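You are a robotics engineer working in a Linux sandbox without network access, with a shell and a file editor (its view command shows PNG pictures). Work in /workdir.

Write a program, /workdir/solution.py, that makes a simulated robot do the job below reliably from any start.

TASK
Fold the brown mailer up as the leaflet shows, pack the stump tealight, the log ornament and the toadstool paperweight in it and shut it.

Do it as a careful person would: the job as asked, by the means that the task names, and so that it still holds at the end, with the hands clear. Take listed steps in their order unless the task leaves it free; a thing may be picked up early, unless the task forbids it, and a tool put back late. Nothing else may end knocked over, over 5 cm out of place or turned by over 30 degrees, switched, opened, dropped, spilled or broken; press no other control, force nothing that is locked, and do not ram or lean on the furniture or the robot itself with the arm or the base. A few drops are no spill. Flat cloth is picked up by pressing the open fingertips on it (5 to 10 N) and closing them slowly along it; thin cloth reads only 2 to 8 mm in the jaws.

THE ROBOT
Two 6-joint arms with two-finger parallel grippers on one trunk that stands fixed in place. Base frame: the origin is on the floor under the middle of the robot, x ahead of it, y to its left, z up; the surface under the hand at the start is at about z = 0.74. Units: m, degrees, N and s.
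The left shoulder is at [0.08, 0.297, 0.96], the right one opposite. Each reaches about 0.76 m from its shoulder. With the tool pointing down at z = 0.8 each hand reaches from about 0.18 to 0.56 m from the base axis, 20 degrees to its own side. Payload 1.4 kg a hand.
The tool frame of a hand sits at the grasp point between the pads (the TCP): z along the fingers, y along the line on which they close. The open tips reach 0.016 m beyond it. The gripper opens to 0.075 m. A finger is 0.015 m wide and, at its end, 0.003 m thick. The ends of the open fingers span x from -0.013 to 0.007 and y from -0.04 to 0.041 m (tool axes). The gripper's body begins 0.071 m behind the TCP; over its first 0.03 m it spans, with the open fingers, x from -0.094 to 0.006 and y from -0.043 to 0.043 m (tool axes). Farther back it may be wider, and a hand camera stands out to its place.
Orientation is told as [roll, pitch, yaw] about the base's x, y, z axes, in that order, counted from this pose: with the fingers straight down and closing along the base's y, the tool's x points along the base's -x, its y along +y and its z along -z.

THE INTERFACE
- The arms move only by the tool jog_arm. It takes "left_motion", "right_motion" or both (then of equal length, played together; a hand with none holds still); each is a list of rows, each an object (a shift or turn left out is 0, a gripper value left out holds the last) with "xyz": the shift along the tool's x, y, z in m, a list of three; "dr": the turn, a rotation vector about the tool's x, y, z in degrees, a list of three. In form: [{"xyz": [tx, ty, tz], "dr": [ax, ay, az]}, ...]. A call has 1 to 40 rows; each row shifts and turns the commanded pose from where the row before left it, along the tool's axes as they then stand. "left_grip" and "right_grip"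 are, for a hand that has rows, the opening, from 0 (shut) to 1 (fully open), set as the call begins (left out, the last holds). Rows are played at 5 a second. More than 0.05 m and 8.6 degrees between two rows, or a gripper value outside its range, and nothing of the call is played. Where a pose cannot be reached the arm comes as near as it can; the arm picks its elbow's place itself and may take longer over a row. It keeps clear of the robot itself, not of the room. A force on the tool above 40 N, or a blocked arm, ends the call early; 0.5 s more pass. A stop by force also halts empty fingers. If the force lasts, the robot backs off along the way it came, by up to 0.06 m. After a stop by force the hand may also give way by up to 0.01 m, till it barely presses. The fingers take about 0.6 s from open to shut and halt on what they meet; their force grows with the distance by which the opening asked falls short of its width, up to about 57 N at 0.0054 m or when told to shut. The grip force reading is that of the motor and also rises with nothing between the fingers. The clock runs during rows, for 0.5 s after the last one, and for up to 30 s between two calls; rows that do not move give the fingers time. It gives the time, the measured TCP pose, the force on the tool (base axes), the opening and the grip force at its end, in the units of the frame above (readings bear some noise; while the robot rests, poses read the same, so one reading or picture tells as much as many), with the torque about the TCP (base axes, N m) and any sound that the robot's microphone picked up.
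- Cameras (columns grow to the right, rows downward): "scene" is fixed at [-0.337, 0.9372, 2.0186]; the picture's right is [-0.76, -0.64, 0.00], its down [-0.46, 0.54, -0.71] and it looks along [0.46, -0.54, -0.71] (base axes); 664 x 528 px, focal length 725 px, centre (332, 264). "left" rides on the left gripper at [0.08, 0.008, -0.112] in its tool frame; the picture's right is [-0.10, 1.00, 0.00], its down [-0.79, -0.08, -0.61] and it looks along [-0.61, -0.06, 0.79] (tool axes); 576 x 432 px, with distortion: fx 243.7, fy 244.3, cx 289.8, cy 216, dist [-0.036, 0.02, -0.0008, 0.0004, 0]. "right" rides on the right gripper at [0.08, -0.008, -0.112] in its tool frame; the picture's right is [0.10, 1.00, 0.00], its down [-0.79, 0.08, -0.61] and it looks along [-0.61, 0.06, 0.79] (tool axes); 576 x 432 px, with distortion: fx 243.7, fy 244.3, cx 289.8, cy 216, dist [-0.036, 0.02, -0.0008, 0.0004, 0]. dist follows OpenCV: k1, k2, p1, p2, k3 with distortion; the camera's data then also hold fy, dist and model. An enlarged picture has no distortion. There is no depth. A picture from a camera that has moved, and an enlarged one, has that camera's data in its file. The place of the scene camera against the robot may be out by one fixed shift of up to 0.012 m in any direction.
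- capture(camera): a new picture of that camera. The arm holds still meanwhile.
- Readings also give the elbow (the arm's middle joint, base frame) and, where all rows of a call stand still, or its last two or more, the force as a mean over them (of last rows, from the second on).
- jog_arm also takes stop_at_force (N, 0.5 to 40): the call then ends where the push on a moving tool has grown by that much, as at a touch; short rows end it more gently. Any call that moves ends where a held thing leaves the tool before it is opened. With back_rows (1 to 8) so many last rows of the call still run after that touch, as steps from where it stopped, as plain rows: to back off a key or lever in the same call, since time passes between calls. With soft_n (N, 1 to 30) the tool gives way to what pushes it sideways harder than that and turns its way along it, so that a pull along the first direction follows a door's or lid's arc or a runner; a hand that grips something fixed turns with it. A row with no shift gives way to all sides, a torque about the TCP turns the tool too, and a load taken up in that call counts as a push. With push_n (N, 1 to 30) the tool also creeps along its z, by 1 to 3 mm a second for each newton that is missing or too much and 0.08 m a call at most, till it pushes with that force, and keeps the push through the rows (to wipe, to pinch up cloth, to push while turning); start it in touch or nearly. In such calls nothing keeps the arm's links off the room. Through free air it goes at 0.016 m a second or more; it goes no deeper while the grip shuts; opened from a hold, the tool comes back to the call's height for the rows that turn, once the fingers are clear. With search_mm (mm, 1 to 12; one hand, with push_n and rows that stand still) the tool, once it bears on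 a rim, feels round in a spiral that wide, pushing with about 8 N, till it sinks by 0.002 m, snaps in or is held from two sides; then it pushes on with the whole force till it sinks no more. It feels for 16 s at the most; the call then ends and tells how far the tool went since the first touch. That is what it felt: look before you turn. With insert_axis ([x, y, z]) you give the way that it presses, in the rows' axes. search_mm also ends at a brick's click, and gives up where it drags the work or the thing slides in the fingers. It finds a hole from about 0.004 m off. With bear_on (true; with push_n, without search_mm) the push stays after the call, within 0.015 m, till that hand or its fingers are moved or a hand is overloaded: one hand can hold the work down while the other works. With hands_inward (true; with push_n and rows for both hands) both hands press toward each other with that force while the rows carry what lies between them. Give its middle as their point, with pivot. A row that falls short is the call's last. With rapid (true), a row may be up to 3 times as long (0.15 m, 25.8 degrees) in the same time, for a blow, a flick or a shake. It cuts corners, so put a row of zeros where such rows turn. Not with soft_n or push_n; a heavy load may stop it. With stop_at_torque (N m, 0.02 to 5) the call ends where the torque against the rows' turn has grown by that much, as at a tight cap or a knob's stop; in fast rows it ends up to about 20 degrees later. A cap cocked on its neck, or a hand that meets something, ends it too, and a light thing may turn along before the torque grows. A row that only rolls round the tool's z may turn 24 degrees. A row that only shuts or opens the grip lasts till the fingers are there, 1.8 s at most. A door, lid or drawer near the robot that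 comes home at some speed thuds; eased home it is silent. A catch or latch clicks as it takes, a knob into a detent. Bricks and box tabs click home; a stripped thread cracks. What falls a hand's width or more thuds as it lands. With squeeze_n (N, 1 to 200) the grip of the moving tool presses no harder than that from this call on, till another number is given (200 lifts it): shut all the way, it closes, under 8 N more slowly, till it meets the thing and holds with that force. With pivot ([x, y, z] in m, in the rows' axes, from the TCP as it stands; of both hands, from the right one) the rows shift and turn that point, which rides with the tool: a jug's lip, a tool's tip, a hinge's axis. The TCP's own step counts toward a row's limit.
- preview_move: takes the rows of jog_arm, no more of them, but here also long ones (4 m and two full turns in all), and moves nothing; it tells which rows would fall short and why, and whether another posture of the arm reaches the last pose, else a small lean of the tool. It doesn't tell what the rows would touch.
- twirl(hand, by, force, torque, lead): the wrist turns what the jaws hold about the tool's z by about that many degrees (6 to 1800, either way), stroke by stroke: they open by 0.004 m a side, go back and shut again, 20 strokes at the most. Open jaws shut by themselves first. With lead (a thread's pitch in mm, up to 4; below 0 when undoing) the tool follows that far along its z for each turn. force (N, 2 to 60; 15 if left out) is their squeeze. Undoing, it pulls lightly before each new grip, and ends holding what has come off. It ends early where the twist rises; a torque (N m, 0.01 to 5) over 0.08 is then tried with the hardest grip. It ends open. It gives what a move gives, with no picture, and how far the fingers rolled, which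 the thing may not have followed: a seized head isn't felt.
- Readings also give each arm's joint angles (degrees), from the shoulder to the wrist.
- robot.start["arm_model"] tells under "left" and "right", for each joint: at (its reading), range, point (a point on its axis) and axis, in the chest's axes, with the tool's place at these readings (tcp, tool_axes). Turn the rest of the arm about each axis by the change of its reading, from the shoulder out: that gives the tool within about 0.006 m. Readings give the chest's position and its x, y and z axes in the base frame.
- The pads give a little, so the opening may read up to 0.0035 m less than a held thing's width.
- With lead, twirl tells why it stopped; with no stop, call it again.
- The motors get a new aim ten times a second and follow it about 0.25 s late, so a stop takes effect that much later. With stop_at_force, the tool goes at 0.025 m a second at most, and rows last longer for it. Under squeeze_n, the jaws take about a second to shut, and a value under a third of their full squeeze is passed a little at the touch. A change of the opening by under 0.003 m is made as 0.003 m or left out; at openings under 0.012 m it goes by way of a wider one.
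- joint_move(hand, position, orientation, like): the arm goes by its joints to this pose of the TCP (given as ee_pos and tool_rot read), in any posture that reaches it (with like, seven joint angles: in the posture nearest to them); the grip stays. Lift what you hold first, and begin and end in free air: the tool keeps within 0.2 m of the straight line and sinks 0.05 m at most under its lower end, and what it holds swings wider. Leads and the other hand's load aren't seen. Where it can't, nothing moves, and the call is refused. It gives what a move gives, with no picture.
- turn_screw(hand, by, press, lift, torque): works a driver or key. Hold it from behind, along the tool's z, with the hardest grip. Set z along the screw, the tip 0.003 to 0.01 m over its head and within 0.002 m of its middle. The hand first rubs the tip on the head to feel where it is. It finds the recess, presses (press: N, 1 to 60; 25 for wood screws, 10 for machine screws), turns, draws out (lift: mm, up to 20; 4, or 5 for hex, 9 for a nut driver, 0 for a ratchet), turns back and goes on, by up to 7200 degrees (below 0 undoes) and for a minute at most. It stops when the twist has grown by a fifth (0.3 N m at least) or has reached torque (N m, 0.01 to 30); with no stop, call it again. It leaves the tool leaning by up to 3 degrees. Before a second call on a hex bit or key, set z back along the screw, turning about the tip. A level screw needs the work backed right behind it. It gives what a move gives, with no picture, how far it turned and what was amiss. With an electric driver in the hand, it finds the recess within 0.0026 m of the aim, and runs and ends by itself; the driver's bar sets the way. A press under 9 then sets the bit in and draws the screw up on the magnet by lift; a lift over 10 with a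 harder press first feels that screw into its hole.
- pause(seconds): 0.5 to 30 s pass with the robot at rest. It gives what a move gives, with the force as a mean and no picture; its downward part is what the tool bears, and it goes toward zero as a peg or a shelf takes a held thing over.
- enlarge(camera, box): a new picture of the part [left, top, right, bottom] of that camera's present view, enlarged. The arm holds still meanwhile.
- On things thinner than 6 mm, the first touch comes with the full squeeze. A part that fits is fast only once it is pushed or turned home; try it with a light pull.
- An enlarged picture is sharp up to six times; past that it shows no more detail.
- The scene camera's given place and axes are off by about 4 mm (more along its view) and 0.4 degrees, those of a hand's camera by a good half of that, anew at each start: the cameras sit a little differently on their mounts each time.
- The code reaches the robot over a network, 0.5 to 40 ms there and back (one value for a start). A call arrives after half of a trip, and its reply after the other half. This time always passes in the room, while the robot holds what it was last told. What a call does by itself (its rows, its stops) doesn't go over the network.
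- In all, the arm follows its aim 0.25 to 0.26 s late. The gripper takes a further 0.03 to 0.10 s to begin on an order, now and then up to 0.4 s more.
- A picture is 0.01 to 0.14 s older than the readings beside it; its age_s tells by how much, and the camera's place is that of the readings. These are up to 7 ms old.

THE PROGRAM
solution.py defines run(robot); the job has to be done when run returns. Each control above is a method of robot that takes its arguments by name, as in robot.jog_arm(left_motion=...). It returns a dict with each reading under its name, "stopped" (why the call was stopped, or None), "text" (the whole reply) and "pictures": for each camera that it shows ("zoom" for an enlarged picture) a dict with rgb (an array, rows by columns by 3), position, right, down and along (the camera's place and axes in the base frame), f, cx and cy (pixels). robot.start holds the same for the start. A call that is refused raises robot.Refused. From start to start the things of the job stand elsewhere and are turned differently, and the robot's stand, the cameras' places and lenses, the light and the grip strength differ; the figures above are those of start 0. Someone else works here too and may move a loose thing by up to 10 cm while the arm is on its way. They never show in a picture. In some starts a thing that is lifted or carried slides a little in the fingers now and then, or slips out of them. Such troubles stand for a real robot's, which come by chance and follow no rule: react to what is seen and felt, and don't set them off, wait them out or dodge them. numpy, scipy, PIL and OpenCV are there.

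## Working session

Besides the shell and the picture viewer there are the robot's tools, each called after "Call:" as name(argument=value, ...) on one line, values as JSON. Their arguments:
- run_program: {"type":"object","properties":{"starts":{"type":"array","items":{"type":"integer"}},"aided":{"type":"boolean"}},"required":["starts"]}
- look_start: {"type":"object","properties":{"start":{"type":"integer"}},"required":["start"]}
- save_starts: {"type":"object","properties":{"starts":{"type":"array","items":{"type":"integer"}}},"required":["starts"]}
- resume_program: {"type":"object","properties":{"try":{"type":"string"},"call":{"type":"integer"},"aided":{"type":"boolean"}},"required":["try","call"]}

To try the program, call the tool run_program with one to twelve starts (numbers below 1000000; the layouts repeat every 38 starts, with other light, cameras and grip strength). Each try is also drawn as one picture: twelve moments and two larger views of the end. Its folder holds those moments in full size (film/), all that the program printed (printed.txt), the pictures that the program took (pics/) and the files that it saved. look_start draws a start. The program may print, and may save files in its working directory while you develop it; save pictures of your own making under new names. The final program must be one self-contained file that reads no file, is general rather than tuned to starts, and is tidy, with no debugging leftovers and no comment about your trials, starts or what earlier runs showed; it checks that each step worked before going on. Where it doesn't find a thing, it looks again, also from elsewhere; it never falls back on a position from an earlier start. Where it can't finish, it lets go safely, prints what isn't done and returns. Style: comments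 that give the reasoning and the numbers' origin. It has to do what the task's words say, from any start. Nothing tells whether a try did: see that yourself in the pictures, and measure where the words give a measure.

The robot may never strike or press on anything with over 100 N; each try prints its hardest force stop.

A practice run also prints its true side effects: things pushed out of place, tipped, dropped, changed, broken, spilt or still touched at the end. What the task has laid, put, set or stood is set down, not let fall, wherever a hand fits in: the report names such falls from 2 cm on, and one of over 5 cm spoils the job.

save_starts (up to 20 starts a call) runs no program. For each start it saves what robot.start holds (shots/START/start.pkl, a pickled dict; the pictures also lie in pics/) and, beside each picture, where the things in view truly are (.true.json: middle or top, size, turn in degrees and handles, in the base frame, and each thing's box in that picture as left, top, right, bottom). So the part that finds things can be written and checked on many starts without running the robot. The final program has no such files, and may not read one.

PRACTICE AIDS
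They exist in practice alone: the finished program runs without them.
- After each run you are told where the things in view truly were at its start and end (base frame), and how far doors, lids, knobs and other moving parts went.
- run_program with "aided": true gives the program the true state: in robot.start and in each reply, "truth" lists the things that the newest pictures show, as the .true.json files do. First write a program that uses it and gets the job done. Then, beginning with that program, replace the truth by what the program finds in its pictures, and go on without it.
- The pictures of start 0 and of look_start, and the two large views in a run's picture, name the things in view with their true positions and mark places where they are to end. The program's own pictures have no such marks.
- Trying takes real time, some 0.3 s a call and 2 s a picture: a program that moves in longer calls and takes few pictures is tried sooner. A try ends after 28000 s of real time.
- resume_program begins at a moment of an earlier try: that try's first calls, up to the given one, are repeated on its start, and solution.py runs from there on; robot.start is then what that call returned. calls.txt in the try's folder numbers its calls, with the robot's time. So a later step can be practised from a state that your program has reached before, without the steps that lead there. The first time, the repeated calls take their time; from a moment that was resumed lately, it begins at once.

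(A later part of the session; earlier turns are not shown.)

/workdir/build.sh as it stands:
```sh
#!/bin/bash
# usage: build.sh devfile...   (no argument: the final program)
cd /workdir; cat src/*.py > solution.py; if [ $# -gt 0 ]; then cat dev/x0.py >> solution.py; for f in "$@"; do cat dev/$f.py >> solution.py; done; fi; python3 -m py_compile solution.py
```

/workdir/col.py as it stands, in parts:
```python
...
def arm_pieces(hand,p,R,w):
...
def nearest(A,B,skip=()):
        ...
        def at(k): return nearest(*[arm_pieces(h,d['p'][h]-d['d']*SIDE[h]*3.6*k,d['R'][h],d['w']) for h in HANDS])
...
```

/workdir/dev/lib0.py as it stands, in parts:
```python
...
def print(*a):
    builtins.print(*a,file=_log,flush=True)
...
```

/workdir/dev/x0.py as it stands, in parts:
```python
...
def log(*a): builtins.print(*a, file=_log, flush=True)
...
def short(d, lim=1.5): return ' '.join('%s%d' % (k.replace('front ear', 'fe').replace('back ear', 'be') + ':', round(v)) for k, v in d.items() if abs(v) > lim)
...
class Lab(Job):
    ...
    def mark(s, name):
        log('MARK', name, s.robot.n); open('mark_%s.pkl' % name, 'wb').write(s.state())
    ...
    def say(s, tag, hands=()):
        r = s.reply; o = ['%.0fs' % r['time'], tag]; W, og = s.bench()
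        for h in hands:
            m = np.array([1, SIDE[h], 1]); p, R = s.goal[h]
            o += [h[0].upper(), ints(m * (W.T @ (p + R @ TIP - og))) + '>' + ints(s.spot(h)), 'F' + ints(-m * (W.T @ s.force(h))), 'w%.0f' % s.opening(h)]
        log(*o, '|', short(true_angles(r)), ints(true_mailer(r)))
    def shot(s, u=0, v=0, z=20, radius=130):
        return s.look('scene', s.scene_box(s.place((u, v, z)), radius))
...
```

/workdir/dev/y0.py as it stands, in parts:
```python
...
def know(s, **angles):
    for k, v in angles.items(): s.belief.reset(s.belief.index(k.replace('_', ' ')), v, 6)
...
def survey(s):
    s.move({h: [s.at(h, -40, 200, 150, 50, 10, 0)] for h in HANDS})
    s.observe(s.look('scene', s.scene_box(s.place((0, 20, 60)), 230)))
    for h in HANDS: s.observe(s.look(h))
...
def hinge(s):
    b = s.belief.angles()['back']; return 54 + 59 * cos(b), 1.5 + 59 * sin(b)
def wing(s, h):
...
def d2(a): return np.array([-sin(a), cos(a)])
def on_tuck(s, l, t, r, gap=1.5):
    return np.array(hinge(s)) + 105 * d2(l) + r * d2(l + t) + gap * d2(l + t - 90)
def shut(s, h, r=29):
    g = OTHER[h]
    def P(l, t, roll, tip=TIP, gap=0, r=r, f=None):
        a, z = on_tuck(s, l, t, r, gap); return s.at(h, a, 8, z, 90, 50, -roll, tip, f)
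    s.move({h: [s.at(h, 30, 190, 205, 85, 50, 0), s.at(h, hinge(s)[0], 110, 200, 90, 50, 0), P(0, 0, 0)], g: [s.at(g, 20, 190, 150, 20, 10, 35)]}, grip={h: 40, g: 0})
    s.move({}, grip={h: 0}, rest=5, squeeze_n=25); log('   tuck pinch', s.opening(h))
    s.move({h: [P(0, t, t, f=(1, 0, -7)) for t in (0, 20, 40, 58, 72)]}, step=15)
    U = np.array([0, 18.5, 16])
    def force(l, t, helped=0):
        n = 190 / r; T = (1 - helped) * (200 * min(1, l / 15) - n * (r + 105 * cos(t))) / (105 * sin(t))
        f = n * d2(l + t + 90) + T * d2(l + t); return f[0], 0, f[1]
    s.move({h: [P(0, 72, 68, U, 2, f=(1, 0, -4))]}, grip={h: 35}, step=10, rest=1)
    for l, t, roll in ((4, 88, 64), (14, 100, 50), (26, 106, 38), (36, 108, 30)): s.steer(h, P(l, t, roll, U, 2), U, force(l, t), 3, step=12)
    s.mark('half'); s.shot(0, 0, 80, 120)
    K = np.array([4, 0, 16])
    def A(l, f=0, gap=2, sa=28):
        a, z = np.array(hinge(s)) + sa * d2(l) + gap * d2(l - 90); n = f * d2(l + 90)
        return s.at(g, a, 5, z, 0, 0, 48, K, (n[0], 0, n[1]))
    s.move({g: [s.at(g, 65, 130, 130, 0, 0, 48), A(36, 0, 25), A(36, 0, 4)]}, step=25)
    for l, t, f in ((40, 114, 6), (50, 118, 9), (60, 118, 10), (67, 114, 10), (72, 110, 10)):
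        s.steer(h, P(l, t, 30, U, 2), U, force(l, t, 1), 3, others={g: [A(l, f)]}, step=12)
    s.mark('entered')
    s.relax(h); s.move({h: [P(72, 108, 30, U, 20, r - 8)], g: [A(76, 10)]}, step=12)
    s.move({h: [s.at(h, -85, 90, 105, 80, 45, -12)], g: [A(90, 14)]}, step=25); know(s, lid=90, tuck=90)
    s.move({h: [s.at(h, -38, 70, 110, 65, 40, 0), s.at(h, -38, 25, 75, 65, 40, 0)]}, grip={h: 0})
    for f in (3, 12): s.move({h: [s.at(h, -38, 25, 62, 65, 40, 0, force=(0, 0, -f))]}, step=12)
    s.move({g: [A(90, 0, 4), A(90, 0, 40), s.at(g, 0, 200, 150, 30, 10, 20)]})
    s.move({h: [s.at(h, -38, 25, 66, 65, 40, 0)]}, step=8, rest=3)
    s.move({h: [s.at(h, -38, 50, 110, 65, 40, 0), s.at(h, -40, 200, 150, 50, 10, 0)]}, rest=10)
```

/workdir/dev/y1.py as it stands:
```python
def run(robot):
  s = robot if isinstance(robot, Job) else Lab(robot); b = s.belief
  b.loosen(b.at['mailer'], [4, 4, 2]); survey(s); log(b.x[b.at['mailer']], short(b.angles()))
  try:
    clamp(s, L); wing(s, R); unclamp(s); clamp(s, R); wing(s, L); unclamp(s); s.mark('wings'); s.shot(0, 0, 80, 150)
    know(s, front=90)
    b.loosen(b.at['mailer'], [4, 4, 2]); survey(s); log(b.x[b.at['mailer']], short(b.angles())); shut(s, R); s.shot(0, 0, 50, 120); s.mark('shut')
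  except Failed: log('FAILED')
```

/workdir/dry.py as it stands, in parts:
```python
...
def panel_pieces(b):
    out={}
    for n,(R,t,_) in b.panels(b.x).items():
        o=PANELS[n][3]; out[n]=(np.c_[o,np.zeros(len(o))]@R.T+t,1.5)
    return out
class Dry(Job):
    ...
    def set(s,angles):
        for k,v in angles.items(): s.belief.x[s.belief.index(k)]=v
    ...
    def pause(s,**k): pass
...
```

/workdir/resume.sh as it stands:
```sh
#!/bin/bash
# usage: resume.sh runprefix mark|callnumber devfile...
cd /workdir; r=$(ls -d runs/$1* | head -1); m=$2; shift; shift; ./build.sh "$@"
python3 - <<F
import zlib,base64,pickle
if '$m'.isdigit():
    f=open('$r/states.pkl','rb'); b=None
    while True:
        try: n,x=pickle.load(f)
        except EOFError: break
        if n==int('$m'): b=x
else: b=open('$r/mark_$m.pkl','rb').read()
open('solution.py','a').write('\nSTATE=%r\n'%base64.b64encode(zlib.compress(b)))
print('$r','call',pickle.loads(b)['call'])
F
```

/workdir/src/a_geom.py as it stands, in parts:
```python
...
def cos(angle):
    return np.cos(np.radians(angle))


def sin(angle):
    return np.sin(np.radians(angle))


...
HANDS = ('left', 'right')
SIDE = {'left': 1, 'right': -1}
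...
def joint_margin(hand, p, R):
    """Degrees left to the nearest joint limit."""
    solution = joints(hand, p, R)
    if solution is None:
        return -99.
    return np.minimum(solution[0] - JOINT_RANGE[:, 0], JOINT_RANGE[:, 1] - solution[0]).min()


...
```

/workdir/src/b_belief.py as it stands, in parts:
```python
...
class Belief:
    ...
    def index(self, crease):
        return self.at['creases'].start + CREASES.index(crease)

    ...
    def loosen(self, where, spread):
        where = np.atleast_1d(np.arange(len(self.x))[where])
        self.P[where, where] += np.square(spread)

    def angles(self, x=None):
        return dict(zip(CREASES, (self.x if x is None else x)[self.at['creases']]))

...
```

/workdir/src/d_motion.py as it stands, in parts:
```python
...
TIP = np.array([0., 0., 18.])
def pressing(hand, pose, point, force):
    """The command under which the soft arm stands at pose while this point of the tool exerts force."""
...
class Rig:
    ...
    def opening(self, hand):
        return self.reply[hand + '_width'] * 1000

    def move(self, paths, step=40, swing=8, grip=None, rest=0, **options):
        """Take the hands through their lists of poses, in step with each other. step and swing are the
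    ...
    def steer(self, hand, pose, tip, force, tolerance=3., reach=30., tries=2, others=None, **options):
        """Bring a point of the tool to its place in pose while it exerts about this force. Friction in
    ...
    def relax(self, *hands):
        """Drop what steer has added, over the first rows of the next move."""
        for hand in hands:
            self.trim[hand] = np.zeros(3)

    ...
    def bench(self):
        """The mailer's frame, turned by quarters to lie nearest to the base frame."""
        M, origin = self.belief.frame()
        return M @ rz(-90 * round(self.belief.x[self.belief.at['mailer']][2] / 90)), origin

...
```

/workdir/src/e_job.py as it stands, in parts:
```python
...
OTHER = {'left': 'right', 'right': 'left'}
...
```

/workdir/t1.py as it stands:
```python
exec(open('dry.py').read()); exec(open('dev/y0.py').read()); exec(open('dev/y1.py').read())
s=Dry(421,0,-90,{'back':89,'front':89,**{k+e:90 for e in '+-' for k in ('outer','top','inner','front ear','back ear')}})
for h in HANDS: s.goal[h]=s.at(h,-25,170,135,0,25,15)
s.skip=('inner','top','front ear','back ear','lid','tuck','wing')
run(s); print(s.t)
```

```bash
cd /workdir && sed -n 1,40p col.py | cut -c1-220; cat > t2.py <<'E'
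exec(open('dry.py').read()); exec(open('dev/y0.py').read())
base={'back':89,'front':89,**{k+e:90 for e in '+-' for k in ('outer','top','inner','front ear','back ear')},'wing+':95,'wing-':95}
for X in (400,):
  s=Dry(X,0,-90,base)
  A1=arm_pieces(L,*s.at(L,0,90,62,0,20,38),0); A2=arm_pieces(L,*s.at(L,-54,45,27,90,35,0),0)
  for l,ab in ((-30,78),(-45,78),(-55,78)):
    s.set({'lid':l,'tuck':ab-l}); P=panel_pieces(s.belief); P.pop('tuck')
    for lean,out in ((15,0),(30,-20),(30,0),(40,-20),(40,0),(50,-25),(50,8),(68,35)):
        a,z=on_tuck(s,l,ab-l,29,0); p,Q=s.at(R,a,out,z,90,lean,-ab); B=arm_pieces(R,p,Q,3)
        f=lambda n:'%.0f %s/%s'%n
        a,z=on_tuck(s,0,0,29,0)
        print(l,lean,out,'J%d/%d'%(joint_margin(R,p,Q),joint_margin(R,*s.at(R,a,out,z,90,lean,0))),f(nearest(B,{k:v for k,v in P.items() if k!='lid'})),'|',f(nearest(B,{'lid':P['lid']})),'| anchor',f(nearest(B,A1)),'| clamp',f(nearest(B,A2)))
E
python3 t2.py
```

```text
import pickle,re,itertools
for f in('a_geom',): exec(open(f'/workdir/src/{f}.py').read())
np.set_printoptions(precision=1,suppress=True,linewidth=200)
from scipy.optimize import nnls
def cdist(A,B):
    "distance between convex hulls (0 if they meet), Gilbert/Wolfe with nnls"
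    v=A.mean(0)-B.mean(0); S=[]
    for _ in range(25):
        w=A[np.argmin(A@v)]-B[np.argmax(B@v)]
        if S and v@v-v@w<1e-3*np.linalg.norm(v)+1e-6: break
        S.append(w); M=np.array(S); l=nnls(np.r_[M.T,np.full((1,len(S)),1e4)],np.r_[0,0,0,1e4])[0]; v=l@M/l.sum(); S=[s for s,k in zip(S,l) if k>0]
        if v@v<1e-4: return 0.
    return np.linalg.norm(v)
def cyl(cx,cy,r,z0,z1): return np.array([[cx+r*np.cos(a),cy+r*np.sin(a),z] for a in np.arange(12)*np.pi/6 for z in(z0,z1)])
def hand_pieces(hand,w):
    F=fingers(w); y=8*SIDE[hand]
    c=np.array([80,y,-112.]); al=np.array([-.61,-.06*y/8,.79]); r=np.array([-.1*y/8,1,0]); d=np.cross(al,r)
    return {'plate':(F[0],0),'tip+':(F[1],0),'root+':(F[2],0),'tip-':(F[3],0),'root-':(F[4],0),'motor':(cyl(-44,0,30,-135,-90),0),'nub':(block(-96,-73,-15,15,-115,-90),0),
      'cam':(np.array([c+al*a+r*b+d*e for a in(0,-24) for b in(-12,12) for e in(-12,12)]),0),'stick':(np.array([c-al*12,[-15,0,-135.]]),5)}
def arm_pieces(hand,p,R,w):
    P={k:(v@R.T+p,r) for k,(v,r) in hand_pieces(hand,w).items()}
    q,pt,ax=joints(hand,p,R)
    P['j6']=(np.array([p+R@[-44,0,-140],p+R@[-44,0,-170]]),30)
    P['j5']=(np.array([pt[4]-ax[4]*5,pt[4]-ax[4]*45]),30)
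    P['j4']=(np.array([pt[3]-ax[3]*10,pt[3]+ax[3]*10]),30)
    P['l4']=(np.array([pt[3],pt[4]-ax[4]*40]),28)
    P['fore']=(np.array([pt[3],pt[2]+60*np.cross(unit(pt[3]-pt[2]),ax[2])]),25)
    P['upper']=(pt[1:3],32)
    return P
def nearest(A,B,skip=()):
    best=(1e9,None,None); L=[]
    for a,(pa,ra) in A.items():
        ca=pa.mean(0); sa=np.linalg.norm(pa-ca,axis=1).max()+ra
        for b,(pb,rb) in B.items():
            if a in skip or b in skip or (a,b) in skip: continue
            cb=pb.mean(0); L.append((np.linalg.norm(ca-cb)-sa-np.linalg.norm(pb-cb,axis=1).max()-rb,a,b))
    for lo,a,b in sorted(L):
        if lo>best[0]: break
        d=cdist(A[a][0],B[b][0])-A[a][1]-B[b][1]
        if d<best[0]: best=(d,a,b)
-30 15 0 J28/-99 51 tip+/wing- | 27 tip+/lid | anchor 34 root+/plate | clamp 0 plate/plate
-30 30 -20 J21/21 46 tip+/wing- | 26 tip+/lid | anchor 41 root+/plate | clamp 0 plate/plate
-30 30 0 J19/22 44 root+/wing+ | 26 tip+/lid | anchor 60 root+/plate | clamp 0 plate/plate
-30 40 -20 J16/34 44 plate/wing+ | 25 tip+/lid | anchor 62 root+/plate | clamp 0 plate/plate
-30 40 0 J14/34 30 plate/wing+ | 25 tip+/lid | anchor 81 root+/plate | clamp 0 plate/root+
-30 50 -25 J14/45 31 plate/wing+ | 24 tip+/lid | anchor 78 root+/plate | clamp 0 root+/plate
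-30 50 8 J11/43 13 plate/wing+ | 24 tip+/lid | anchor 110 root+/plate | clamp 22 root+/root+
-30 68 35 J8/24 -2 tip+/wing+ | 23 tip+/lid | anchor 159 tip+/tip- | clamp 81 root+/root+
-45 15 0 J27/-99 44 root+/wing- | 23 tip+/lid | anchor 39 root+/plate | clamp -4 j6/plate
-45 30 -20 J20/21 43 tip+/wing- | 22 tip+/lid | anchor 43 root+/plate | clamp 0 plate/plate
-45 30 0 J18/22 38 root+/wing+ | 22 tip+/lid | anchor 63 root+/plate | clamp 0 plate/plate
-45 40 -20 J16/34 39 plate/wing+ | 21 tip+/lid | anchor 62 root+/plate | clamp 0 plate/plate
-45 40 0 J13/34 24 root+/wing+ | 21 tip+/lid | anchor 81 root+/plate | clamp 0 plate/root+
-45 50 -25 J13/45 25 plate/wing+ | 20 tip+/lid | anchor 77 root+/plate | clamp 0 plate/plate
-45 50 8 J10/43 4 root+/wing+ | 20 tip+/lid | anchor 110 root+/plate | clamp 19 root+/root+
-45 68 35 J9/24 -2 tip+/wing+ | 19 tip+/lid | anchor 163 tip+/tip- | clamp 81 root+/root+
-55 15 0 J26/-99 35 j5/front | 19 tip+/lid | anchor 35 plate/tip- | clamp -14 j6/root+
-55 30 -20 J19/21 30 j5/front | 18 tip+/lid | anchor 44 plate/tip- | clamp 0 plate/plate
-55 30 0 J16/22 30 j5/front | 18 tip+/lid | anchor 63 plate/tip- | clamp 0 plate/plate
-55 40 -20 J15/34 26 j5/front | 17 tip+/lid | anchor 65 plate/tip- | clamp 0 plate/plate
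-55 40 0 J12/34 20 plate/wing+ | 17 tip+/lid | anchor 84 plate/tip- | clamp 0 root+/plate
-55 50 -25 J12/45 20 plate/wing+ | 17 tip+/lid | anchor 80 root+/plate | clamp 0 plate/plate
-55 50 8 J9/43 -1 plate/wing+ | 17 tip+/lid | anchor 111 root+/tip- | clamp 22 root+/plate
-55 68 35 J8/24 -2 tip+/wing+ | 16 tip+/lid | anchor 165 tip+/tip- | clamp 85 root+/root+
```

```bash
cd /workdir && python3 - <<'E'
s=open('dev/y0.py').read()
s=s[:s.index('def shut(')]
s+='''def pin(s, h, load=22):
    P = lambda z, f=None: s.at(h, 0, 91, z, 0, 20, 42, force=f)
    s.move({h: [s.at(h, -10, 165, 130, 0, 20, 42), P(82)]}, grip={h: 0})
    s.steer(h, P(68), TIP, (0, 0, 0), 2, step=10)
    s.move({h: [P(61), P(63, (0, 0, -load))]}, step=7, swing=3)
def unpin(s, h):
    s.relax(h); s.move({h: [s.at(h, 0, 91, 66, 0, 20, 42)]}, step=12)
    s.move({h: [s.at(h, -10, 130, 105, 0, 20, 42)]})
def crease_tuck(s, h):
    def P(l, t, r=29):
        a, z = on_tuck(s, l, t, r, 0); return s.at(h, a, -20, z, 90, 40, -(l + t))
    l = s.belief.angles()['lid']
    s.move({h: [s.at(h, 30, 190, 215, 85, 50, 0), s.at(h, hinge(s)[0], 90, 225, 90, 45, 0), P(l, 0, 60)]}, grip={h: 45})
    s.move({h: [P(l, 0)]}, step=15); s.move({}, grip={h: 0}, rest=5, squeeze_n=40); log('   tuck pinch', s.opening(h))
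    back = lambda l: (3.7 * cos(l), 0, 3.7 * sin(l))
    s.move({h: [pressing(h, P(l, t), TIP, s.bench()[0] @ back(l)) for l, t in ((-3, 22), (-12, 52), (-25, 85), (-36, 110))]}, step=15)
    s.steer(h, P(-47, 131), TIP, back(-47), 4, step=12); know(s, lid=-47, tuck=131)
    s.relax(h); s.move({h: [P(-30, 100), P(-15, 80), P(0, 72)]}, step=15); know(s, lid=-5, tuck=72)
    s.move({}, grip={h: 30}, rest=2)
    s.move({h: [P(0, 70, 72), P(0, 50, 85), P(0, 20, 85), P(0, 0, 75)]}, step=25)
def on_lid(s, h, l, lever, gap=3, moment=0):
    a, z = np.array(hinge(s)) + lever * d2(l) + gap * d2(l - 90); n = moment / lever * d2(l + 90)
    return s.at(h, a, 12, z, 90, 45, 0), TIP, (n[0], 0, n[1])
def loaded(s, h, pose, tip, force):
    m = np.array([1, SIDE[h], 1]); return pressing(h, pose, m * tip, s.bench()[0] @ (m * force))
def lower_lid(s, h):
    s.move({h: [s.at(h, 110, 20, 210, 90, 45, 0), s.at(h, 105, 12, 140, 90, 45, 0)]}, grip={h: 0})
    s.move({h: [loaded(s, h, *on_lid(s, h, l, lever, 4, 210)) for l, lever in ((-5, 75), (10, 75), (25, 70), (38, 58))]}, step=15)
    s.steer(h, *on_lid(s, h, 50, 42, 3, 210), 2.5, step=10); know(s, lid=50)
def tuck_in(s, h):
    g = OTHER[h]
    def P(l, t, r, gap=4, moment=0):
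        a, z = on_tuck(s, l, t, r, gap); n = moment / r * d2(l + t + 90)
        return s.at(h, a, 12, z, 90, 50, -20), TIP, (n[0], 0, n[1])
    s.move({h: [s.at(h, -50, 130, 135, 60, 40, 0), s.at(h, -75, 60, 140, 90, 50, -15), P(50, 65, 36, 15)[0]]})
    s.move({h: [loaded(s, h, *P(50, t, 36, 4, m)) for t, m in ((75, 40), (90, 80), (105, 120))]}, step=10)
    s.steer(h, *P(50, 122, 36, 4, 160), 2.5, step=10); s.mark('folded'); know(s, tuck=122)
    for l, t, r in ((57, 122, 34), (64, 118, 30), (71, 110, 23)):
        s.steer(g, *on_lid(s, g, l, 42, 3, 270), 2.5, others={h: [loaded(s, h, *P(l, t, r, 4, 130))]}, step=8)
    s.mark('entered'); know(s, lid=71, tuck=106)
    s.relax(h); s.move({h: [P(71, 106, 18, 18)[0], s.at(h, -70, 90, 120, 85, 50, -10), s.at(h, -40, 190, 150, 60, 30, 0)]}, step=25)
    for l in (80, 90): s.steer(g, *on_lid(s, g, l, 45, 2, 400), 2, step=8)
    know(s, lid=90, tuck=90)
    s.relax(g); s.move({g: [on_lid(s, g, 90, 45, 4)[0], on_lid(s, g, 90, 45, 25)[0], s.at(g, -20, 190, 150, 60, 30, 0)]}, step=15, rest=10)
'''
open('dev/y0.py','w').write(s)
open('dev/y1.py','w').write('''def run(robot):
  s = robot if isinstance(robot, Job) else Lab(robot); b = s.belief
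  know(s, front=90)
  b.loosen(b.at['mailer'], [4, 4, 2]); survey(s); log(b.x[b.at['mailer']], short(b.angles()))
  try:
    pin(s, L); crease_tuck(s, R); s.mark('tuck'); lower_lid(s, R); s.mark('lowered'); unpin(s, L); tuck_in(s, L); s.shot(0, 0, 50, 120); s.mark('shut')
    s.robot.pause(seconds=5); s.say('end')
  except Failed: log('FAILED')
''')
t=open('t1.py').read().replace("s.skip=('inner','top','front ear','back ear','lid','tuck','wing')","s.skip=('inner','top','front ear','back ear','lid','tuck'); s.set({'wing+':95,'wing-':95})")
open('t1.py','w').write(t)
E
python3 t1.py
```

```text
[421.   0. -90.] front:90 back:89 fe+:90 be+:90 wing+:95 outer+:90 top+:90 inner+:90 fe-:90 be-:90 wing-:95 outer-:90 top-:90 inner-:90
   tuck pinch 2
crease_tuck:193 card 7 (r0 stick/wing+)
crease_tuck:194 x 200 (r2 j4)
crease_tuck:196 x 167 (r0 j4)
lower_lid:203 joint 7 (r0 J3)
lower_lid:204 card 7 (r3 plate/wing+)
lower_lid:205 card -2 (r0 plate/wing+)
tuck_in:212 arms 40 (2 plate/plate)
tuck_in:213 arms 32 (0 plate/plate)
tuck_in:215 arms 31 (0 plate/plate)
tuck_in:215 arms 32 (0 plate/plate)
tuck_in:215 arms 34 (0 plate/plate)
51.500000000000014
```

```bash
cd /workdir && python3 - <<'E'
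s=open('dev/y0.py').read()
s=s.replace("""    def P(l, t, r=29):
        a, z = on_tuck(s, l, t, r, 0); return s.at(h, a, -20, z, 90, 40, -(l + t))""","""    def P(l, t, r=29, out=-20):
        a, z = on_tuck(s, l, t, r, 0); return s.at(h, a, out, z, 90, 40, -(l + t))""")
s=s.replace("[P(-30, 100), P(-15, 80), P(0, 72)]}, step=15); know(s, lid=-5, tuck=72)","[P(-33, 100), P(-18, 72)]}, step=15); know(s, lid=-18, tuck=72)")
s=s.replace("[P(0, 70, 72), P(0, 50, 85), P(0, 20, 85), P(0, 0, 75)]","[P(-18, 70, 72, 10), P(-18, 45, 85, 20), P(-18, 18, 80, 20)]")
s=s.replace("s.at(h, 110, 20, 210, 90, 45, 0), s.at(h, 105, 12, 140, 90, 45, 0)","s.at(h, 115, 20, 205, 90, 50, 0), s.at(h, 118, 12, 135, 90, 50, 0)")
s=s.replace("((-5, 75), (10, 75),","((-20, 75), (-5, 75), (10, 75),").replace("return s.at(h, a, 12, z, 90, 45, 0), TIP","return s.at(h, a, 12, z, 90, 50, 0), TIP")
open('dev/y0.py','w').write(s)
E
python3 t1.py; ./resume.sh 047_start22 wings y0 y1
```

```text
[421.   0. -90.] front:90 back:89 fe+:90 be+:90 wing+:95 outer+:90 top+:90 inner+:90 fe-:90 be-:90 wing-:95 outer-:90 top-:90 inner-:90
   tuck pinch 2
crease_tuck:193 card 7 (r0 stick/wing+)
crease_tuck:196 joint -7 (r2 J3)
lower_lid:204 card 0 (r4 root-/wing+)
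lower_lid:205 card -2 (r0 root-/wing+)
tuck_in:213 arms 41 (0 plate/plate)
tuck_in:215 arms 40 (0 plate/plate)
tuck_in:215 card 6 (r0 plate/wing+); arms 41 (0 plate/plate)
tuck_in:215 card 1 (r0 plate/wing+); arms 43 (0 plate/plate)
51.30000000000001
runs/047_start22 call 276
```

```bash
cd /workdir && python3 - <<'E'
s=open('dev/y0.py').read()
s=s.replace("P(-18, 45, 85, 20), P(-18, 18, 80, 20)]","s.at(h, 40, 25, 220, 90, 50, -25)]").replace("s.at(h, 115, 20, 205, 90, 50, 0)","s.at(h, 115, 20, 200, 90, 58, 0)")
open('dev/y0.py','w').write(s)
E
python3 t1.py | grep joint; ./resume.sh 047_start22 wings y0 y1
```

```text
runs/047_start22 call 276
```

Call:
resume_program(try="047_start22", call=276, aided=true)

```text
start 22: the program ran to its end; ended at 547 s after 47 calls; force stops 0; side effects: none; picture: runs/048_start22/film.png
truly, at the start (base frame, m): brown mailer middle [0.407, 0.004, 0.741], turned -101.0 degrees; stump tealight middle [0.324, 0.222, 0.75], turned 47.0 degrees; brown mailer inside top [0.411, 0.003, 0.743], turned -101.0 degrees; log ornament middle [0.447, 0.277, 0.75], turned -112.0 degrees; toadstool paperweight middle [0.598, -0.297, 0.75], turned -25.0 degrees; brown mailer left front ear middle [0.348, 0.131, 0.741], turned to -0.0 degrees (shut 90.0, open 0.0); brown mailer right front ear middle [0.304, -0.092, 0.741], turned to -0.0 degrees (shut 90.0, open 0.0); brown mailer front wall middle [0.325, 0.02, 0.741], turned to 0.0 degrees (shut 90.0, open 0.0); brown mailer left outer wall middle [0.43, 0.125, 0.741], turned to -0.0 degrees (shut 90.0, open 0.0); brown mailer left wall top middle [0.437, 0.157, 0.741], turned to 0.0 degrees (shut 90.0, open 0.0); brown mailer left inner wall middle [0.443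, 0.189, 0.741], turned to 0.0 degrees (shut 90.0, open 0.0); brown mailer right outer wall middle [0.383, -0.117, 0.741], turned to -0.0 degrees (shut 90.0, open 0.0); brown mailer right wall top middle [0.377, -0.149, 0.741], turned to 0.0 degrees (shut 90.0, open 0.0); brown mailer right inner wall middle [0.371, -0.181, 0.741], turned to 0.0 degrees (shut 90.0, open 0.0); brown mailer left back ear middle [0.509, 0.1, 0.741], turned to 0.0 degrees (shut 90.0, open 0.0); brown mailer right back ear middle [0.466, -0.123, 0.741], turned to 0.0 degrees (shut 90.0, open 0.0)
truly, at the end (base frame, m): brown mailer middle [0.323, -0.079, 0.741], turned -71.0 degrees; stump tealight middle [0.33, 0.395, 0.75], turned 48.0 degrees; brown mailer inside top [0.327, -0.078, 0.743], turned -71.0 degrees; log ornament middle [0.447, 0.277, 0.75], turned -112.0 degrees; toadstool paperweight middle [0.598, -0.297, 0.75], turned -25.0 degrees; brown mailer right lid wing middle [0.357, -0.152, 0.835], turned to 94.5 degrees (shut 90.0, open 0.0); brown mailer right wall top middle [0.353, -0.164, 0.8], turned to 91.8 degrees (shut 90.0, open 0.0); brown mailer right outer wall middle [0.355, -0.167, 0.771], turned to 89.5 degrees (shut 90.0, open 0.0); brown mailer right inner wall middle [0.352, -0.161, 0.771], turned to 87.5 degrees (shut 90.0, open 0.0); brown mailer tuck flap middle [0.299, -0.088, 0.888], turned to 66.6 degrees (shut 90.0, open 0.0); brown mailer lid middle [0.348, -0.07, 0.846], turned to 29.1 degrees (shut 90.0, open 0.0); brown mailer back wall middle [0.374, -0.061, 0.771], turned to 91.3 degrees (shut 90.0, open 0.0); brown mailer front wall middle [0.273, -0.097, 0.771], turned to 90.3 degrees (shut 90.0, open 0.0); brown mailer left lid wing middle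 [0.304, -0.001, 0.835], turned to 94.5 degrees (shut 90.0, open 0.0); brown mailer left wall top middle [0.293, 0.006, 0.8], turned to 93.1 degrees (shut 90.0, open 0.0); brown mailer left outer wall middle [0.292, 0.009, 0.771], turned to 89.6 degrees (shut 90.0, open 0.0)
truly, parts that move: brown mailer left front ear turns from 90 (shut) to 0 (open) degrees: -0 at the start, -0 to -0 on the way, -0 at the end; brown mailer right front ear turns from 90 (shut) to 0 (open) degrees: -0 at the start, -0 to -0 on the way, -0 at the end; brown mailer front wall turns from 90 (shut) to 0 (open) degrees: 0 at the start, 0 to 91.3 on the way, 90.3 at the end; brown mailer left outer wall turns from 90 (shut) to 0 (open) degrees: -0 at the start, -0 to 90.5 on the way, 89.6 at the end; brown mailer left wall top turns from 90 (shut) to 0 (open) degrees: 0 at the start, 0 to 93.6 on the way, 93.1 at the end; brown mailer left inner wall turns from 90 (shut) to 0 (open) degrees: 0 at the start, 0 to 86.2 on the way, 86.2 at the end; brown mailer right outer wall turns from 90 (shut) to 0 (open) degrees: -0 at the start, -0 to 89.6 on the way, 89.5 at the end; brown mailer right wall top turns from 90 (shut) to 0 (open) degrees: 0 at the start, 0 to 92.6 on the way, 91.8 at the end
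```

```bash
cd /workdir && cat > LS <<'E'
#!/bin/bash
# log of the closing phase without the locked panels
W=400 /workdir/L $1 . | sed -E 's/([fb]e|outer|top|inner)[+-]:(8[5-9]|9[0-5]) //g; s/(front|back):(8[89]|9[012]) //g; s/wing[+-]:9[3-6] //g' | cut -c1-${2:-150}
E
chmod +x LS; ./LS 048
```

```text
== /workdir/runs/048_start22
   see 278 scene 0.47 moved [ 2.4  1.  -0. ] err be+:7 inner+:3 outer-:-3 top-:-5
   see 279 left 0.28 moved [0. 0. 0.] err outer-:-3 top-:-5
   see 280 right 0.59 moved [ 0.1 -0.4 -0. ] err top+:-3 outer-:-3 top-:-5
[426.9   2.8 -90.5] fe+:96 be+:96 inner-:88
478s pin:281 L (0,91,82)>(-1,94,84) F(0,-1,1) w16 | (415,-2,-90,0)
479s pin:282 L (0,91,68)>(1,93,71) F(1,0,-1) w0 | (415,-2,-90,0)
480s pin:283 L (0,91,68)>(1,92,68) F(-1,-1,0) w0 | (415,-2,-90,0)
484s pin:284 L (-70,135,-16)>(-2,94,60) F(2,-4,-24) w0 | (416,-3,-90,0)
487s crease_tuck:285 R (54,-20,225)>(56,-20,229) F(5,-2,2) w45 | (416,-3,-91,0)
488s crease_tuck:286 R (54,-20,194)>(56,-20,194) F(-3,1,0) w45 | (416,-3,-91,0)
491s crease_tuck:287 | (416,-3,-91,0)
   tuck pinch 2.1
494s crease_tuck:288 R (91,-9,138)>(91,-16,154) F(2,-2,-3) w2 | tuck:108 lid:-29 back:85 (416,-3,-90,0)
495s crease_tuck:289 R (103,-10,111)>(104,-17,138) F(3,-2,-3) w2 | tuck:128 lid:-38 back:85 (416,-3,-90,0)
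496s crease_tuck:290 R (103,-10,111)>(104,-20,136) F(3,-3,-4) w2 | tuck:129 lid:-39 back:85 (416,-3,-90,0)
498s crease_tuck:291 R (63,-20,177)>(66,-19,176) F(-1,-1,0) w2 | tuck:74 lid:-18 (416,-3,-90,0)
499s crease_tuck:292 | tuck:67 lid:-18 (416,-3,-90,0)
501s crease_tuck:293 R (40,25,220)>(43,24,222) F(2,0,0) w30 | tuck:67 lid:-18 (416,-3,-90,0)
MARK tuck 293
503s lower_lid:294 R (118,12,135)>(120,11,140) F(-6,0,-1) w0 | tuck:67 lid:-18 (416,-3,-90,0)
506s lower_lid:295 R (-1,16,92)>(25,9,115) F(-1,-2,-4) w0 | lid:29 tuck:67 (416,-3,-90,0)
507s lower_lid:296 R (-6,20,65)>(27,8,98) F(-1,-1,-4) w0 | lid:38 tuck:67 (416,-3,-90,0)
508s lower_lid:297 R (-6,20,65)>(27,8,92) F(-1,1,-6) w0 | lid:43 tuck:67 (416,-3,-90,0)
508s lower_lid:298 R (-6,20,65)>(23,9,88) F(-4,2,-4) w0 | lid:53 tuck:67 (416,-3,-90,0)
MARK lowered 298
511s unpin:299 L (0,91,66)>(-1,92,66) F(0,0,1) w0 | lid:53 tuck:67 (416,-4,-91,0)
512s unpin:300 L (-10,130,105)>(-9,131,104) F(-1,0,2) w0 | lid:53 tuck:67 (413,-4,-91,0)
516s tuck_in:301 L (-65,12,126)>(-69,17,126) F(-1,0,1) w0 | lid:30 wing-:101 tuck:67 (370,-60,-86,0)
518s tuck_in:302 L (-32,17,100)>(-35,20,97) F(2,-2,-1) w0 | wing-:104 lid:29 tuck:67 (369,-67,-88,0)
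519s tuck_in:303 L (-11,16,105)>(-11,18,106) F(0,-1,-1) w0 | lid:28 tuck:67 (368,-71,-88,0)
520s tuck_in:304 L (-11,16,105)>(-32,11,95) F(-3,1,1) w0 | lid:30 tuck:67 (359,-72,-84,0)
520s tuck_in:305 L (-11,16,105)>(-33,11,95) F(-3,2,0) w0 | lid:31 tuck:67 (358,-73,-83,0)
MARK folded 305
521s tuck_in:306 R (-16,24,54)>(-13,29,52) F(0,-1,-2) w0 L (-16,14,97)>(-41,9,87) F(-1,1,-1) w0 | lid:32 tuck:67 (348,-76,-83,0)
522s tuck_in:307 R (-16,24,54)>(14,15,80) F(3,-2,-1) w0 | lid:30 tuck:67 (347,-76,-83,0)
523s tuck_in:308 R (-16,24,54)>(18,10,88) F(0,0,0) w0 | lid:30 tuck:67 (347,-76,-83,0)
524s tuck_in:309 R (-15,26,49)>(18,11,84) F(0,0,0) w0 L (-16,13,93)>(-40,7,85) F(0,-1,-1) w0 | lid:31 tuck:67 (347,-76,-83,0)
524s tuck_in:310 R (-15,26,49)>(18,12,81) F(0,0,0) w0 | lid:31 tuck:67 (347,-76,-83,0)
525s tuck_in:311 R (-14,27,45)>(17,15,73) F(-1,-1,0) w0 L (-14,14,93)>(-38,8,85) F(0,-1,0) w0 | lid:30 tuck:67 (347,-77,-83,0)
526s tuck_in:312 R (-14,27,45)>(15,14,73) F(0,-1,1) w0 | lid:30 tuck:67 (347,-77,-83,0)
527s tuck_in:313 R (-14,27,45)>(15,12,73) F(0,-1,-1) w0 | lid:30 tuck:67 (347,-77,-83,0)
MARK entered 313
530s tuck_in:314 L (-40,190,150)>(-40,191,152) F(3,0,1) w0 | lid:29 tuck:67 (323,-79,-71,0)
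531s tuck_in:315 R (-23,34,28)>(6,17,60) F(1,-1,0) w0 | lid:29 tuck:67 (323,-79,-71,0)
531s tuck_in:316 R (-23,34,28)>(9,13,62) F(1,-2,-1) w0 | lid:29 tuck:67 (323,-79,-71,0)
532s tuck_in:317 R (-23,34,28)>(9,12,62) F(2,-3,0) w0 | lid:29 tuck:67 (323,-79,-71,0)
533s tuck_in:318 R (-14,35,23)>(18,11,59) F(0,0,-1) w0 | lid:29 tuck:67 (323,-79,-71,0)
534s tuck_in:319 R (-14,35,23)>(7,15,50) F(2,-1,0) w0 | lid:29 tuck:67 (323,-79,-71,0)
535s tuck_in:320 R (-14,35,23)>(9,11,53) F(0,0,0) w0 | lid:29 tuck:67 (323,-79,-71,0)
541s tuck_in:321 R (-20,190,150)>(-16,187,150) F(-1,0,0) w0 | tuck:67 lid:29 (323,-79,-71,0)
MARK shut 322
541s end | tuck:67 lid:29 (323,-79,-71,0)
```

```bash
cd /workdir && ls runs/048_start22/film; cat mont.py | head -20; python3 - <<'E'
from PIL import Image
import glob
fs=sorted(glob.glob('/workdir/runs/048_start22/film/*.png'))
ims=[Image.open(f) for f in fs]; print(ims[0].size)
W,H=ims[0].size
out=Image.new('RGB',(3*420,2*400))
for k,i in enumerate((3,4,5,6,7,8)):
    out.paste(ims[i].crop((int(W*.3),int(H*.25),int(W*.72),int(H*.75))).resize((420,400),Image.LANCZOS).point(lambda v:min(255,int(v*1.6))),((k%3)*420,(k//3)*400))
out.save('/workdir/v/a.png')
E
```

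```text
00_405s.png
01_426s.png
02_426s.png
03_450s.png
04_450s.png
05_475s.png
06_475s.png
07_501s.png
08_501s.png
09_529s.png
10_529s.png
11_547s.png
import sys,cv2,numpy as np,glob
# usage: mont.py run cols gain scale pics...
def mont(files,cols,gain=1,scale=1,out='v/a.png'):
    t=[]
    for f in files:
        im=cv2.imread(f); im=(255*np.clip(im/255.*gain,0,1)**0.8).astype(np.uint8)
        im=cv2.resize(im,(int(664*scale),int(528*scale)),interpolation=cv2.INTER_AREA)
        cv2.putText(im,f.split('/')[-1][:-4],(4,16),0,.5,(0,255,255),1); t.append(im)
    while len(t)%cols: t.append(t[0]*0)
    cv2.imwrite(out,np.vstack([np.hstack(t[k:k+cols]) for k in range(0,len(t),cols)]))
if __name__=='__main__':
    run=sorted(glob.glob('runs/*'))[-1] if sys.argv[1]=='last' else glob.glob('runs/'+sys.argv[1]+'*')[0]
    fs=[]
    for p in sys.argv[5:]: fs+=sorted(f for f in glob.glob(run+'/'+(p if '/' in p else 'pics/'+p)+'*.png') if '/000_' not in f or p.startswith('000'))
    mont(fs,int(sys.argv[2]),float(sys.argv[3]),float(sys.argv[4]))
(640, 400)
```

View /workdir/v/a.png

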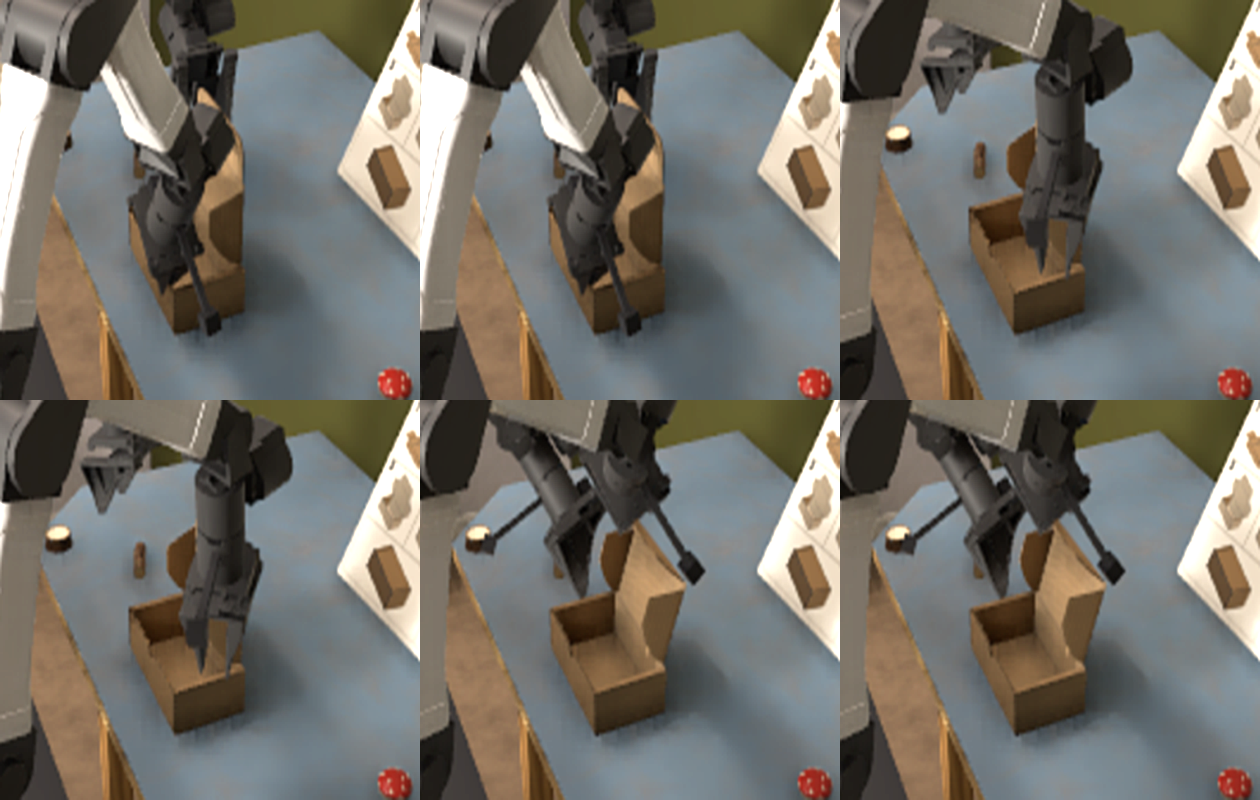

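```bash
cd /workdir && cat > dev/y1.py <<'E'
def run(robot):
    s = robot if isinstance(robot, Job) else Lab(robot); b = s.belief; h = L
    unpin(s, L)
    for _ in range(3): s.move({}, grip={R: 0}, rest=4); s.say('wait', HANDS)
    for p in (s.at(h, -30, 130, 120, 30, 30, 20), s.at(h, -50, 130, 135, 60, 40, 0), s.at(h, -62, 95, 138, 75, 45, -8), s.at(h, -75, 60, 140, 90, 50, -15), s.at(h, -65, 12, 126, 90, 50, -20)):
        s.move({h: [p]}); s.say('   ', [R]); s.shot(0, 0, 60, 150)
E
./resume.sh 048_start22 lowered y0 y1
```

```text
runs/048_start22 call 298
```

Call:
resume_program(try="048_start22", call=298, aided=true)

```text
start 22: the program ran to its end; ended at 523 s after 15 calls; force stops 0; side effects: mailer lid is still touched; mailer left dust is still touched; mailer flap is still touched; picture: runs/049_start22/film.png
truly, at the start (base frame, m): brown mailer middle [0.407, 0.004, 0.741], turned -101.0 degrees; stump tealight middle [0.324, 0.222, 0.75], turned 47.0 degrees; brown mailer inside top [0.411, 0.003, 0.743], turned -101.0 degrees; log ornament middle [0.447, 0.277, 0.75], turned -112.0 degrees; toadstool paperweight middle [0.598, -0.297, 0.75], turned -25.0 degrees; brown mailer left front ear middle [0.348, 0.131, 0.741], turned to -0.0 degrees (shut 90.0, open 0.0); brown mailer right front ear middle [0.304, -0.092, 0.741], turned to -0.0 degrees (shut 90.0, open 0.0); brown mailer front wall middle [0.325, 0.02, 0.741], turned to 0.0 degrees (shut 90.0, open 0.0); brown mailer left outer wall middle [0.43, 0.125, 0.741], turned to -0.0 degrees (shut 90.0, open 0.0); brown mailer left wall top middle [0.437, 0.157, 0.741], turned to 0.0 degrees (shut 90.0, open 0.0); brown mailer left inner wall middle [0.443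, 0.189, 0.741], turned to 0.0 degrees (shut 90.0, open 0.0); brown mailer right outer wall middle [0.383, -0.117, 0.741], turned to -0.0 degrees (shut 90.0, open 0.0); brown mailer right wall top middle [0.377, -0.149, 0.741], turned to 0.0 degrees (shut 90.0, open 0.0); brown mailer right inner wall middle [0.371, -0.181, 0.741], turned to 0.0 degrees (shut 90.0, open 0.0); brown mailer left back ear middle [0.509, 0.1, 0.741], turned to 0.0 degrees (shut 90.0, open 0.0); brown mailer right back ear middle [0.466, -0.123, 0.741], turned to 0.0 degrees (shut 90.0, open 0.0)
truly, at the end (base frame, m): brown mailer middle [0.368, -0.06, 0.741], turned -88.0 degrees; brown mailer inside top [0.372, -0.06, 0.743], turned -88.0 degrees; log ornament middle [0.447, 0.277, 0.75], turned -112.0 degrees; toadstool paperweight middle [0.598, -0.297, 0.75], turned -25.0 degrees; brown mailer lid middle [0.396, -0.059, 0.846], turned to 28.5 degrees (shut 90.0, open 0.0); brown mailer left lid wing middle [0.374, 0.018, 0.836], turned to 101.2 degrees (shut 90.0, open 0.0); brown mailer back wall middle [0.422, -0.058, 0.771], turned to 91.0 degrees (shut 90.0, open 0.0); brown mailer left wall top middle [0.365, 0.03, 0.8], turned to 93.2 degrees (shut 90.0, open 0.0); brown mailer left back ear middle [0.395, 0.031, 0.769], turned to 89.5 degrees (shut 90.0, open 0.0); brown mailer tuck flap middle [0.344, -0.061, 0.888], turned to 67.3 degrees (shut 90.0, open 0.0); brown mailer left inner wall middle [0.366, 0.026, 0.771], turned to 86.1 degrees (shut 90.0, open 0.0); brown mailer left outer wall middle [0.365, 0.033, 0.771], turned to 89.5 degrees (shut 90.0, open 0.0); brown mailer right lid wing middle [0.379, -0.14, 0.836], turned to 94.5 degrees (shut 90.0, open 0.0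); brown mailer front wall middle [0.315, -0.062, 0.771], turned to 90.3 degrees (shut 90.0, open 0.0); brown mailer right wall top middle [0.372, -0.15, 0.8], turned to 91.9 degrees (shut 90.0, open 0.0); brown mailer right back ear middle [0.401, -0.149, 0.769], turned to 89.5 degrees (shut 90.0, open 0.0)
truly, parts that move: brown mailer left front ear turns from 90 (shut) to 0 (open) degrees: -0 at the start, -0 to 90.2 on the way, 89.5 at the end; brown mailer right front ear turns from 90 (shut) to 0 (open) degrees: -0 at the start, -0 to -0 on the way, -0 at the end; brown mailer front wall turns from 90 (shut) to 0 (open) degrees: 0 at the start, 0 to 90.3 on the way, 90.3 at the end; brown mailer left outer wall turns from 90 (shut) to 0 (open) degrees: -0 at the start, -0 to 90.5 on the way, 89.5 at the end; brown mailer left wall top turns from 90 (shut) to 0 (open) degrees: 0 at the start, 0 to 93.2 on the way, 93.2 at the end; brown mailer left inner wall turns from 90 (shut) to 0 (open) degrees: 0 at the start, 0 to 86.1 on the way, 86.1 at the end; brown mailer right outer wall turns from 90 (shut) to 0 (open) degrees: -0 at the start, -0 to 89.5 on the way, 89.5 at the end; brown mailer right wall top turns from 90 (shut) to 0 (open) degrees: 0 at the start, 0 to 92 on the way, 91.9 at the end
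```

```bash
cd /workdir && ./LS 049
```

```text
== /workdir/runs/049_start22
512s unpin:300 L (-10,130,105)>(-9,131,104) F(0,0,1) w0 | lid:32 tuck:66 (385,-4,-94,0)
513s run:301 | lid:29 tuck:66 (375,-4,-95,0)
513s wait L (-10,130,105)>(-9,131,104) F(0,0,0) w0 R (-6,20,65)>(6,18,78) F(-1,0,-2) w0 | lid:29 tuck:66 (375,-4,-95,0)
514s run:302 | lid:28 tuck:66 (374,-4,-96,0)
514s wait L (-10,130,105)>(-9,131,104) F(0,0,0) w0 R (-6,20,65)>(5,18,77) F(0,0,-2) w0 | lid:28 tuck:66 (374,-4,-96,0)
516s run:303 | lid:28 tuck:66 (374,-4,-96,0)
516s wait L (-10,130,105)>(-9,131,104) F(0,0,1) w0 R (-6,20,65)>(5,19,77) F(0,0,-2) w0 | lid:28 tuck:66 (374,-4,-96,0)
518s run:304 L (-30,130,120)>(-31,132,119) F(1,0,0) w0 | lid:28 tuck:66 (372,-4,-96,0)
518s     R (-6,20,65)>(4,19,76) F(0,0,-2) w0 | lid:28 tuck:66 (372,-4,-96,0)
519s run:306 L (-50,130,135)>(-49,133,135) F(-2,0,1) w0 | lid:28 tuck:66 (372,-4,-96,0)
519s     R (-6,20,65)>(4,19,76) F(-1,1,-2) w0 | lid:28 tuck:66 (372,-4,-96,0)
520s run:308 L (-62,95,138)>(-61,97,137) F(2,-1,0) w0 | lid:28 tuck:66 (371,-4,-96,0)
520s     R (-6,20,65)>(3,19,75) F(0,0,-1) w0 | lid:28 tuck:66 (371,-4,-96,0)
522s run:310 L (-75,60,140)>(-74,63,143) F(0,1,0) w0 | lid:27 tuck:67 (368,-18,-92,0)
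522s     R (-6,20,65)>(3,20,74) F(0,0,-1) w0 | lid:27 tuck:67 (368,-18,-92,0)
523s run:312 L (-65,12,126)>(-67,17,126) F(3,-3,-2) w0 | lid:28 wing-:101 tuck:67 (368,-60,-88,0)
523s     R (-6,20,65)>(3,22,73) F(-1,1,-2) w0 | lid:28 wing-:101 tuck:67 (368,-60,-88,0)
```

```bash
cd /workdir && python3 - <<'E'
s=open('dev/y0.py').read()
s=s[:s.index('def on_lid(')]
s+='''HEEL = np.array([4, 0, 16.5])
def on_lid(s, h, l, lever, gap=3, moment=0):
    a, z = np.array(hinge(s)) + lever * d2(l) + gap * d2(l - 90); n = moment / lever * d2(l + 90)
    return s.at(h, a, 8, z, 90, 48, 0, HEEL), HEEL, (n[0], 0, n[1])
def loaded(s, h, pose, tip, force):
    m = np.array([1, SIDE[h], 1]); return pressing(h, pose, m * tip, s.bench()[0] @ (m * force))
def lower_lid(s, h):
    s.move({h: [s.at(h, 115, 20, 200, 90, 58, 0), s.at(h, 118, 12, 135, 90, 50, 0)]}, grip={h: 0})
    s.move({h: [loaded(s, h, *on_lid(s, h, l, lever, 4, 300)) for l, lever in ((-20, 75), (-5, 75), (10, 75), (25, 72), (42, 68), (60, 65))]}, step=15)
    s.steer(h, *on_lid(s, h, 74, 65, 3, 300), 3, step=10)
    s.relax(h); s.move({h: [on_lid(s, h, l, 65)[0] for l in (60, 45, 30)] + [s.at(h, 10, 10, 155, 90, 48, 0)]}, step=15); know(s, lid=44)
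def astride(s, h, l, t, r, d=42, lift=0):
    ridge = np.array(hinge(s)) + 105 * d2(l)
    near, far = ridge + r * d2(l + t) + 1.5 * d2(l + t - 90), ridge - d * d2(l) + 1.5 * d2(l - 90)
    span = far - near; a, z = (near + far) / 2
    n = max(0, 28 + 2.6 * (t - 67)) / r * (t > 70); N = max(0, 90 + 4 * (l - 46) - n * (r + 105 * cos(t))) / (105 - d) * (t > 70)
    f = n * d2(l + t + 90) + N * d2(l + 90)
    return (s.at(h, a, 8, z + lift, 90, 48, -np.degrees(np.arctan2(span[1], span[0])), HEEL), HEEL, (f[0], 0, f[1])), np.linalg.norm(span)
def tuck_in(s, h):
    s.move({h: [astride(s, h, 46, 67, 42, lift=k)[0][0] for k in (35, 5)]}, grip={h: 71}, step=20)
    for l, t, r in ((47, 67, 42), (48, 85, 40), (48, 105, 38), (50, 122, 36), (58, 122, 33), (66, 118, 27), (73, 110, 21)):
        place, w = astride(s, h, l, t, r); log('   want', l, t, round(w))
        s.steer(h, *place, 2.5, grip={h: w}, step=8)
        if l == 50: s.mark('folded')
    s.mark('entered'); know(s, lid=73, tuck=106)
    F = HEEL + (0, 20, 0)
    P = lambda l, roll, gap=1.5: s.at(h, *np.insert(np.array(hinge(s)) + 63 * d2(l) + gap * d2(l - 90), 1, 8), 90, 48, roll, F)
    s.steer(h, P(80, 5), F, (0, 0, -6), 3, step=8)
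    s.steer(h, P(90, 0), F, (0, 0, -9), 2, step=8); know(s, lid=90, tuck=90)
    s.relax(h); s.move({h: [P(90, 0, 2), P(90, 0, 25), s.at(h, -20, 190, 150, 60, 30, 0)]}, step=15, rest=10)
'''
open('dev/y0.py','w').write(s)
open('dev/y1.py','w').write('''def run(robot):
  s = robot if isinstance(robot, Job) else Lab(robot); b = s.belief
  try:
    lower_lid(s, R); s.mark('lowered'); tuck_in(s, R); unpin(s, L); s.shot(0, 0, 50, 120); s.mark('shut')
    s.robot.pause(seconds=5); s.say('end')
  except Failed: log('FAILED')
''')
t=open('t1.py').read().replace("run(s)","s.goal[L]=s.at(L,0,91,62,0,20,42); s.goal[R]=s.at(R,40,25,220,90,50,-25); s.set({'lid':75}); run(s)")
open('t1.py','w').write(t)
E
python3 t1.py; python3 - <<'E'
exec(open('/workdir/dry.py').read()); exec(open('/workdir/dev/y0.py').read())
s=Dry(421,0,-90,{'back':89})
for h in HANDS:
    p,Q=s.at(h,0,0,100,90,48,0,np.array([0,20,16.])); print(h,p+Q@[0,0,16]-[421,0,740])
E
```

```text
   want 47 67 72
   want 48 85 62
   want 48 105 51
   want 50 122 41
   want 58 122 40
   want 66 118 40
   want 73 110 42
tuck_in:219 card 8 (r0 plate/wing+)
27.499999999999986
left [-20.  -0. 100.]
right [-20.   0. 100.]
```

```bash
cd /workdir && ./resume.sh 048_start22 tuck y0 y1
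```

```text
runs/048_start22 call 293
```

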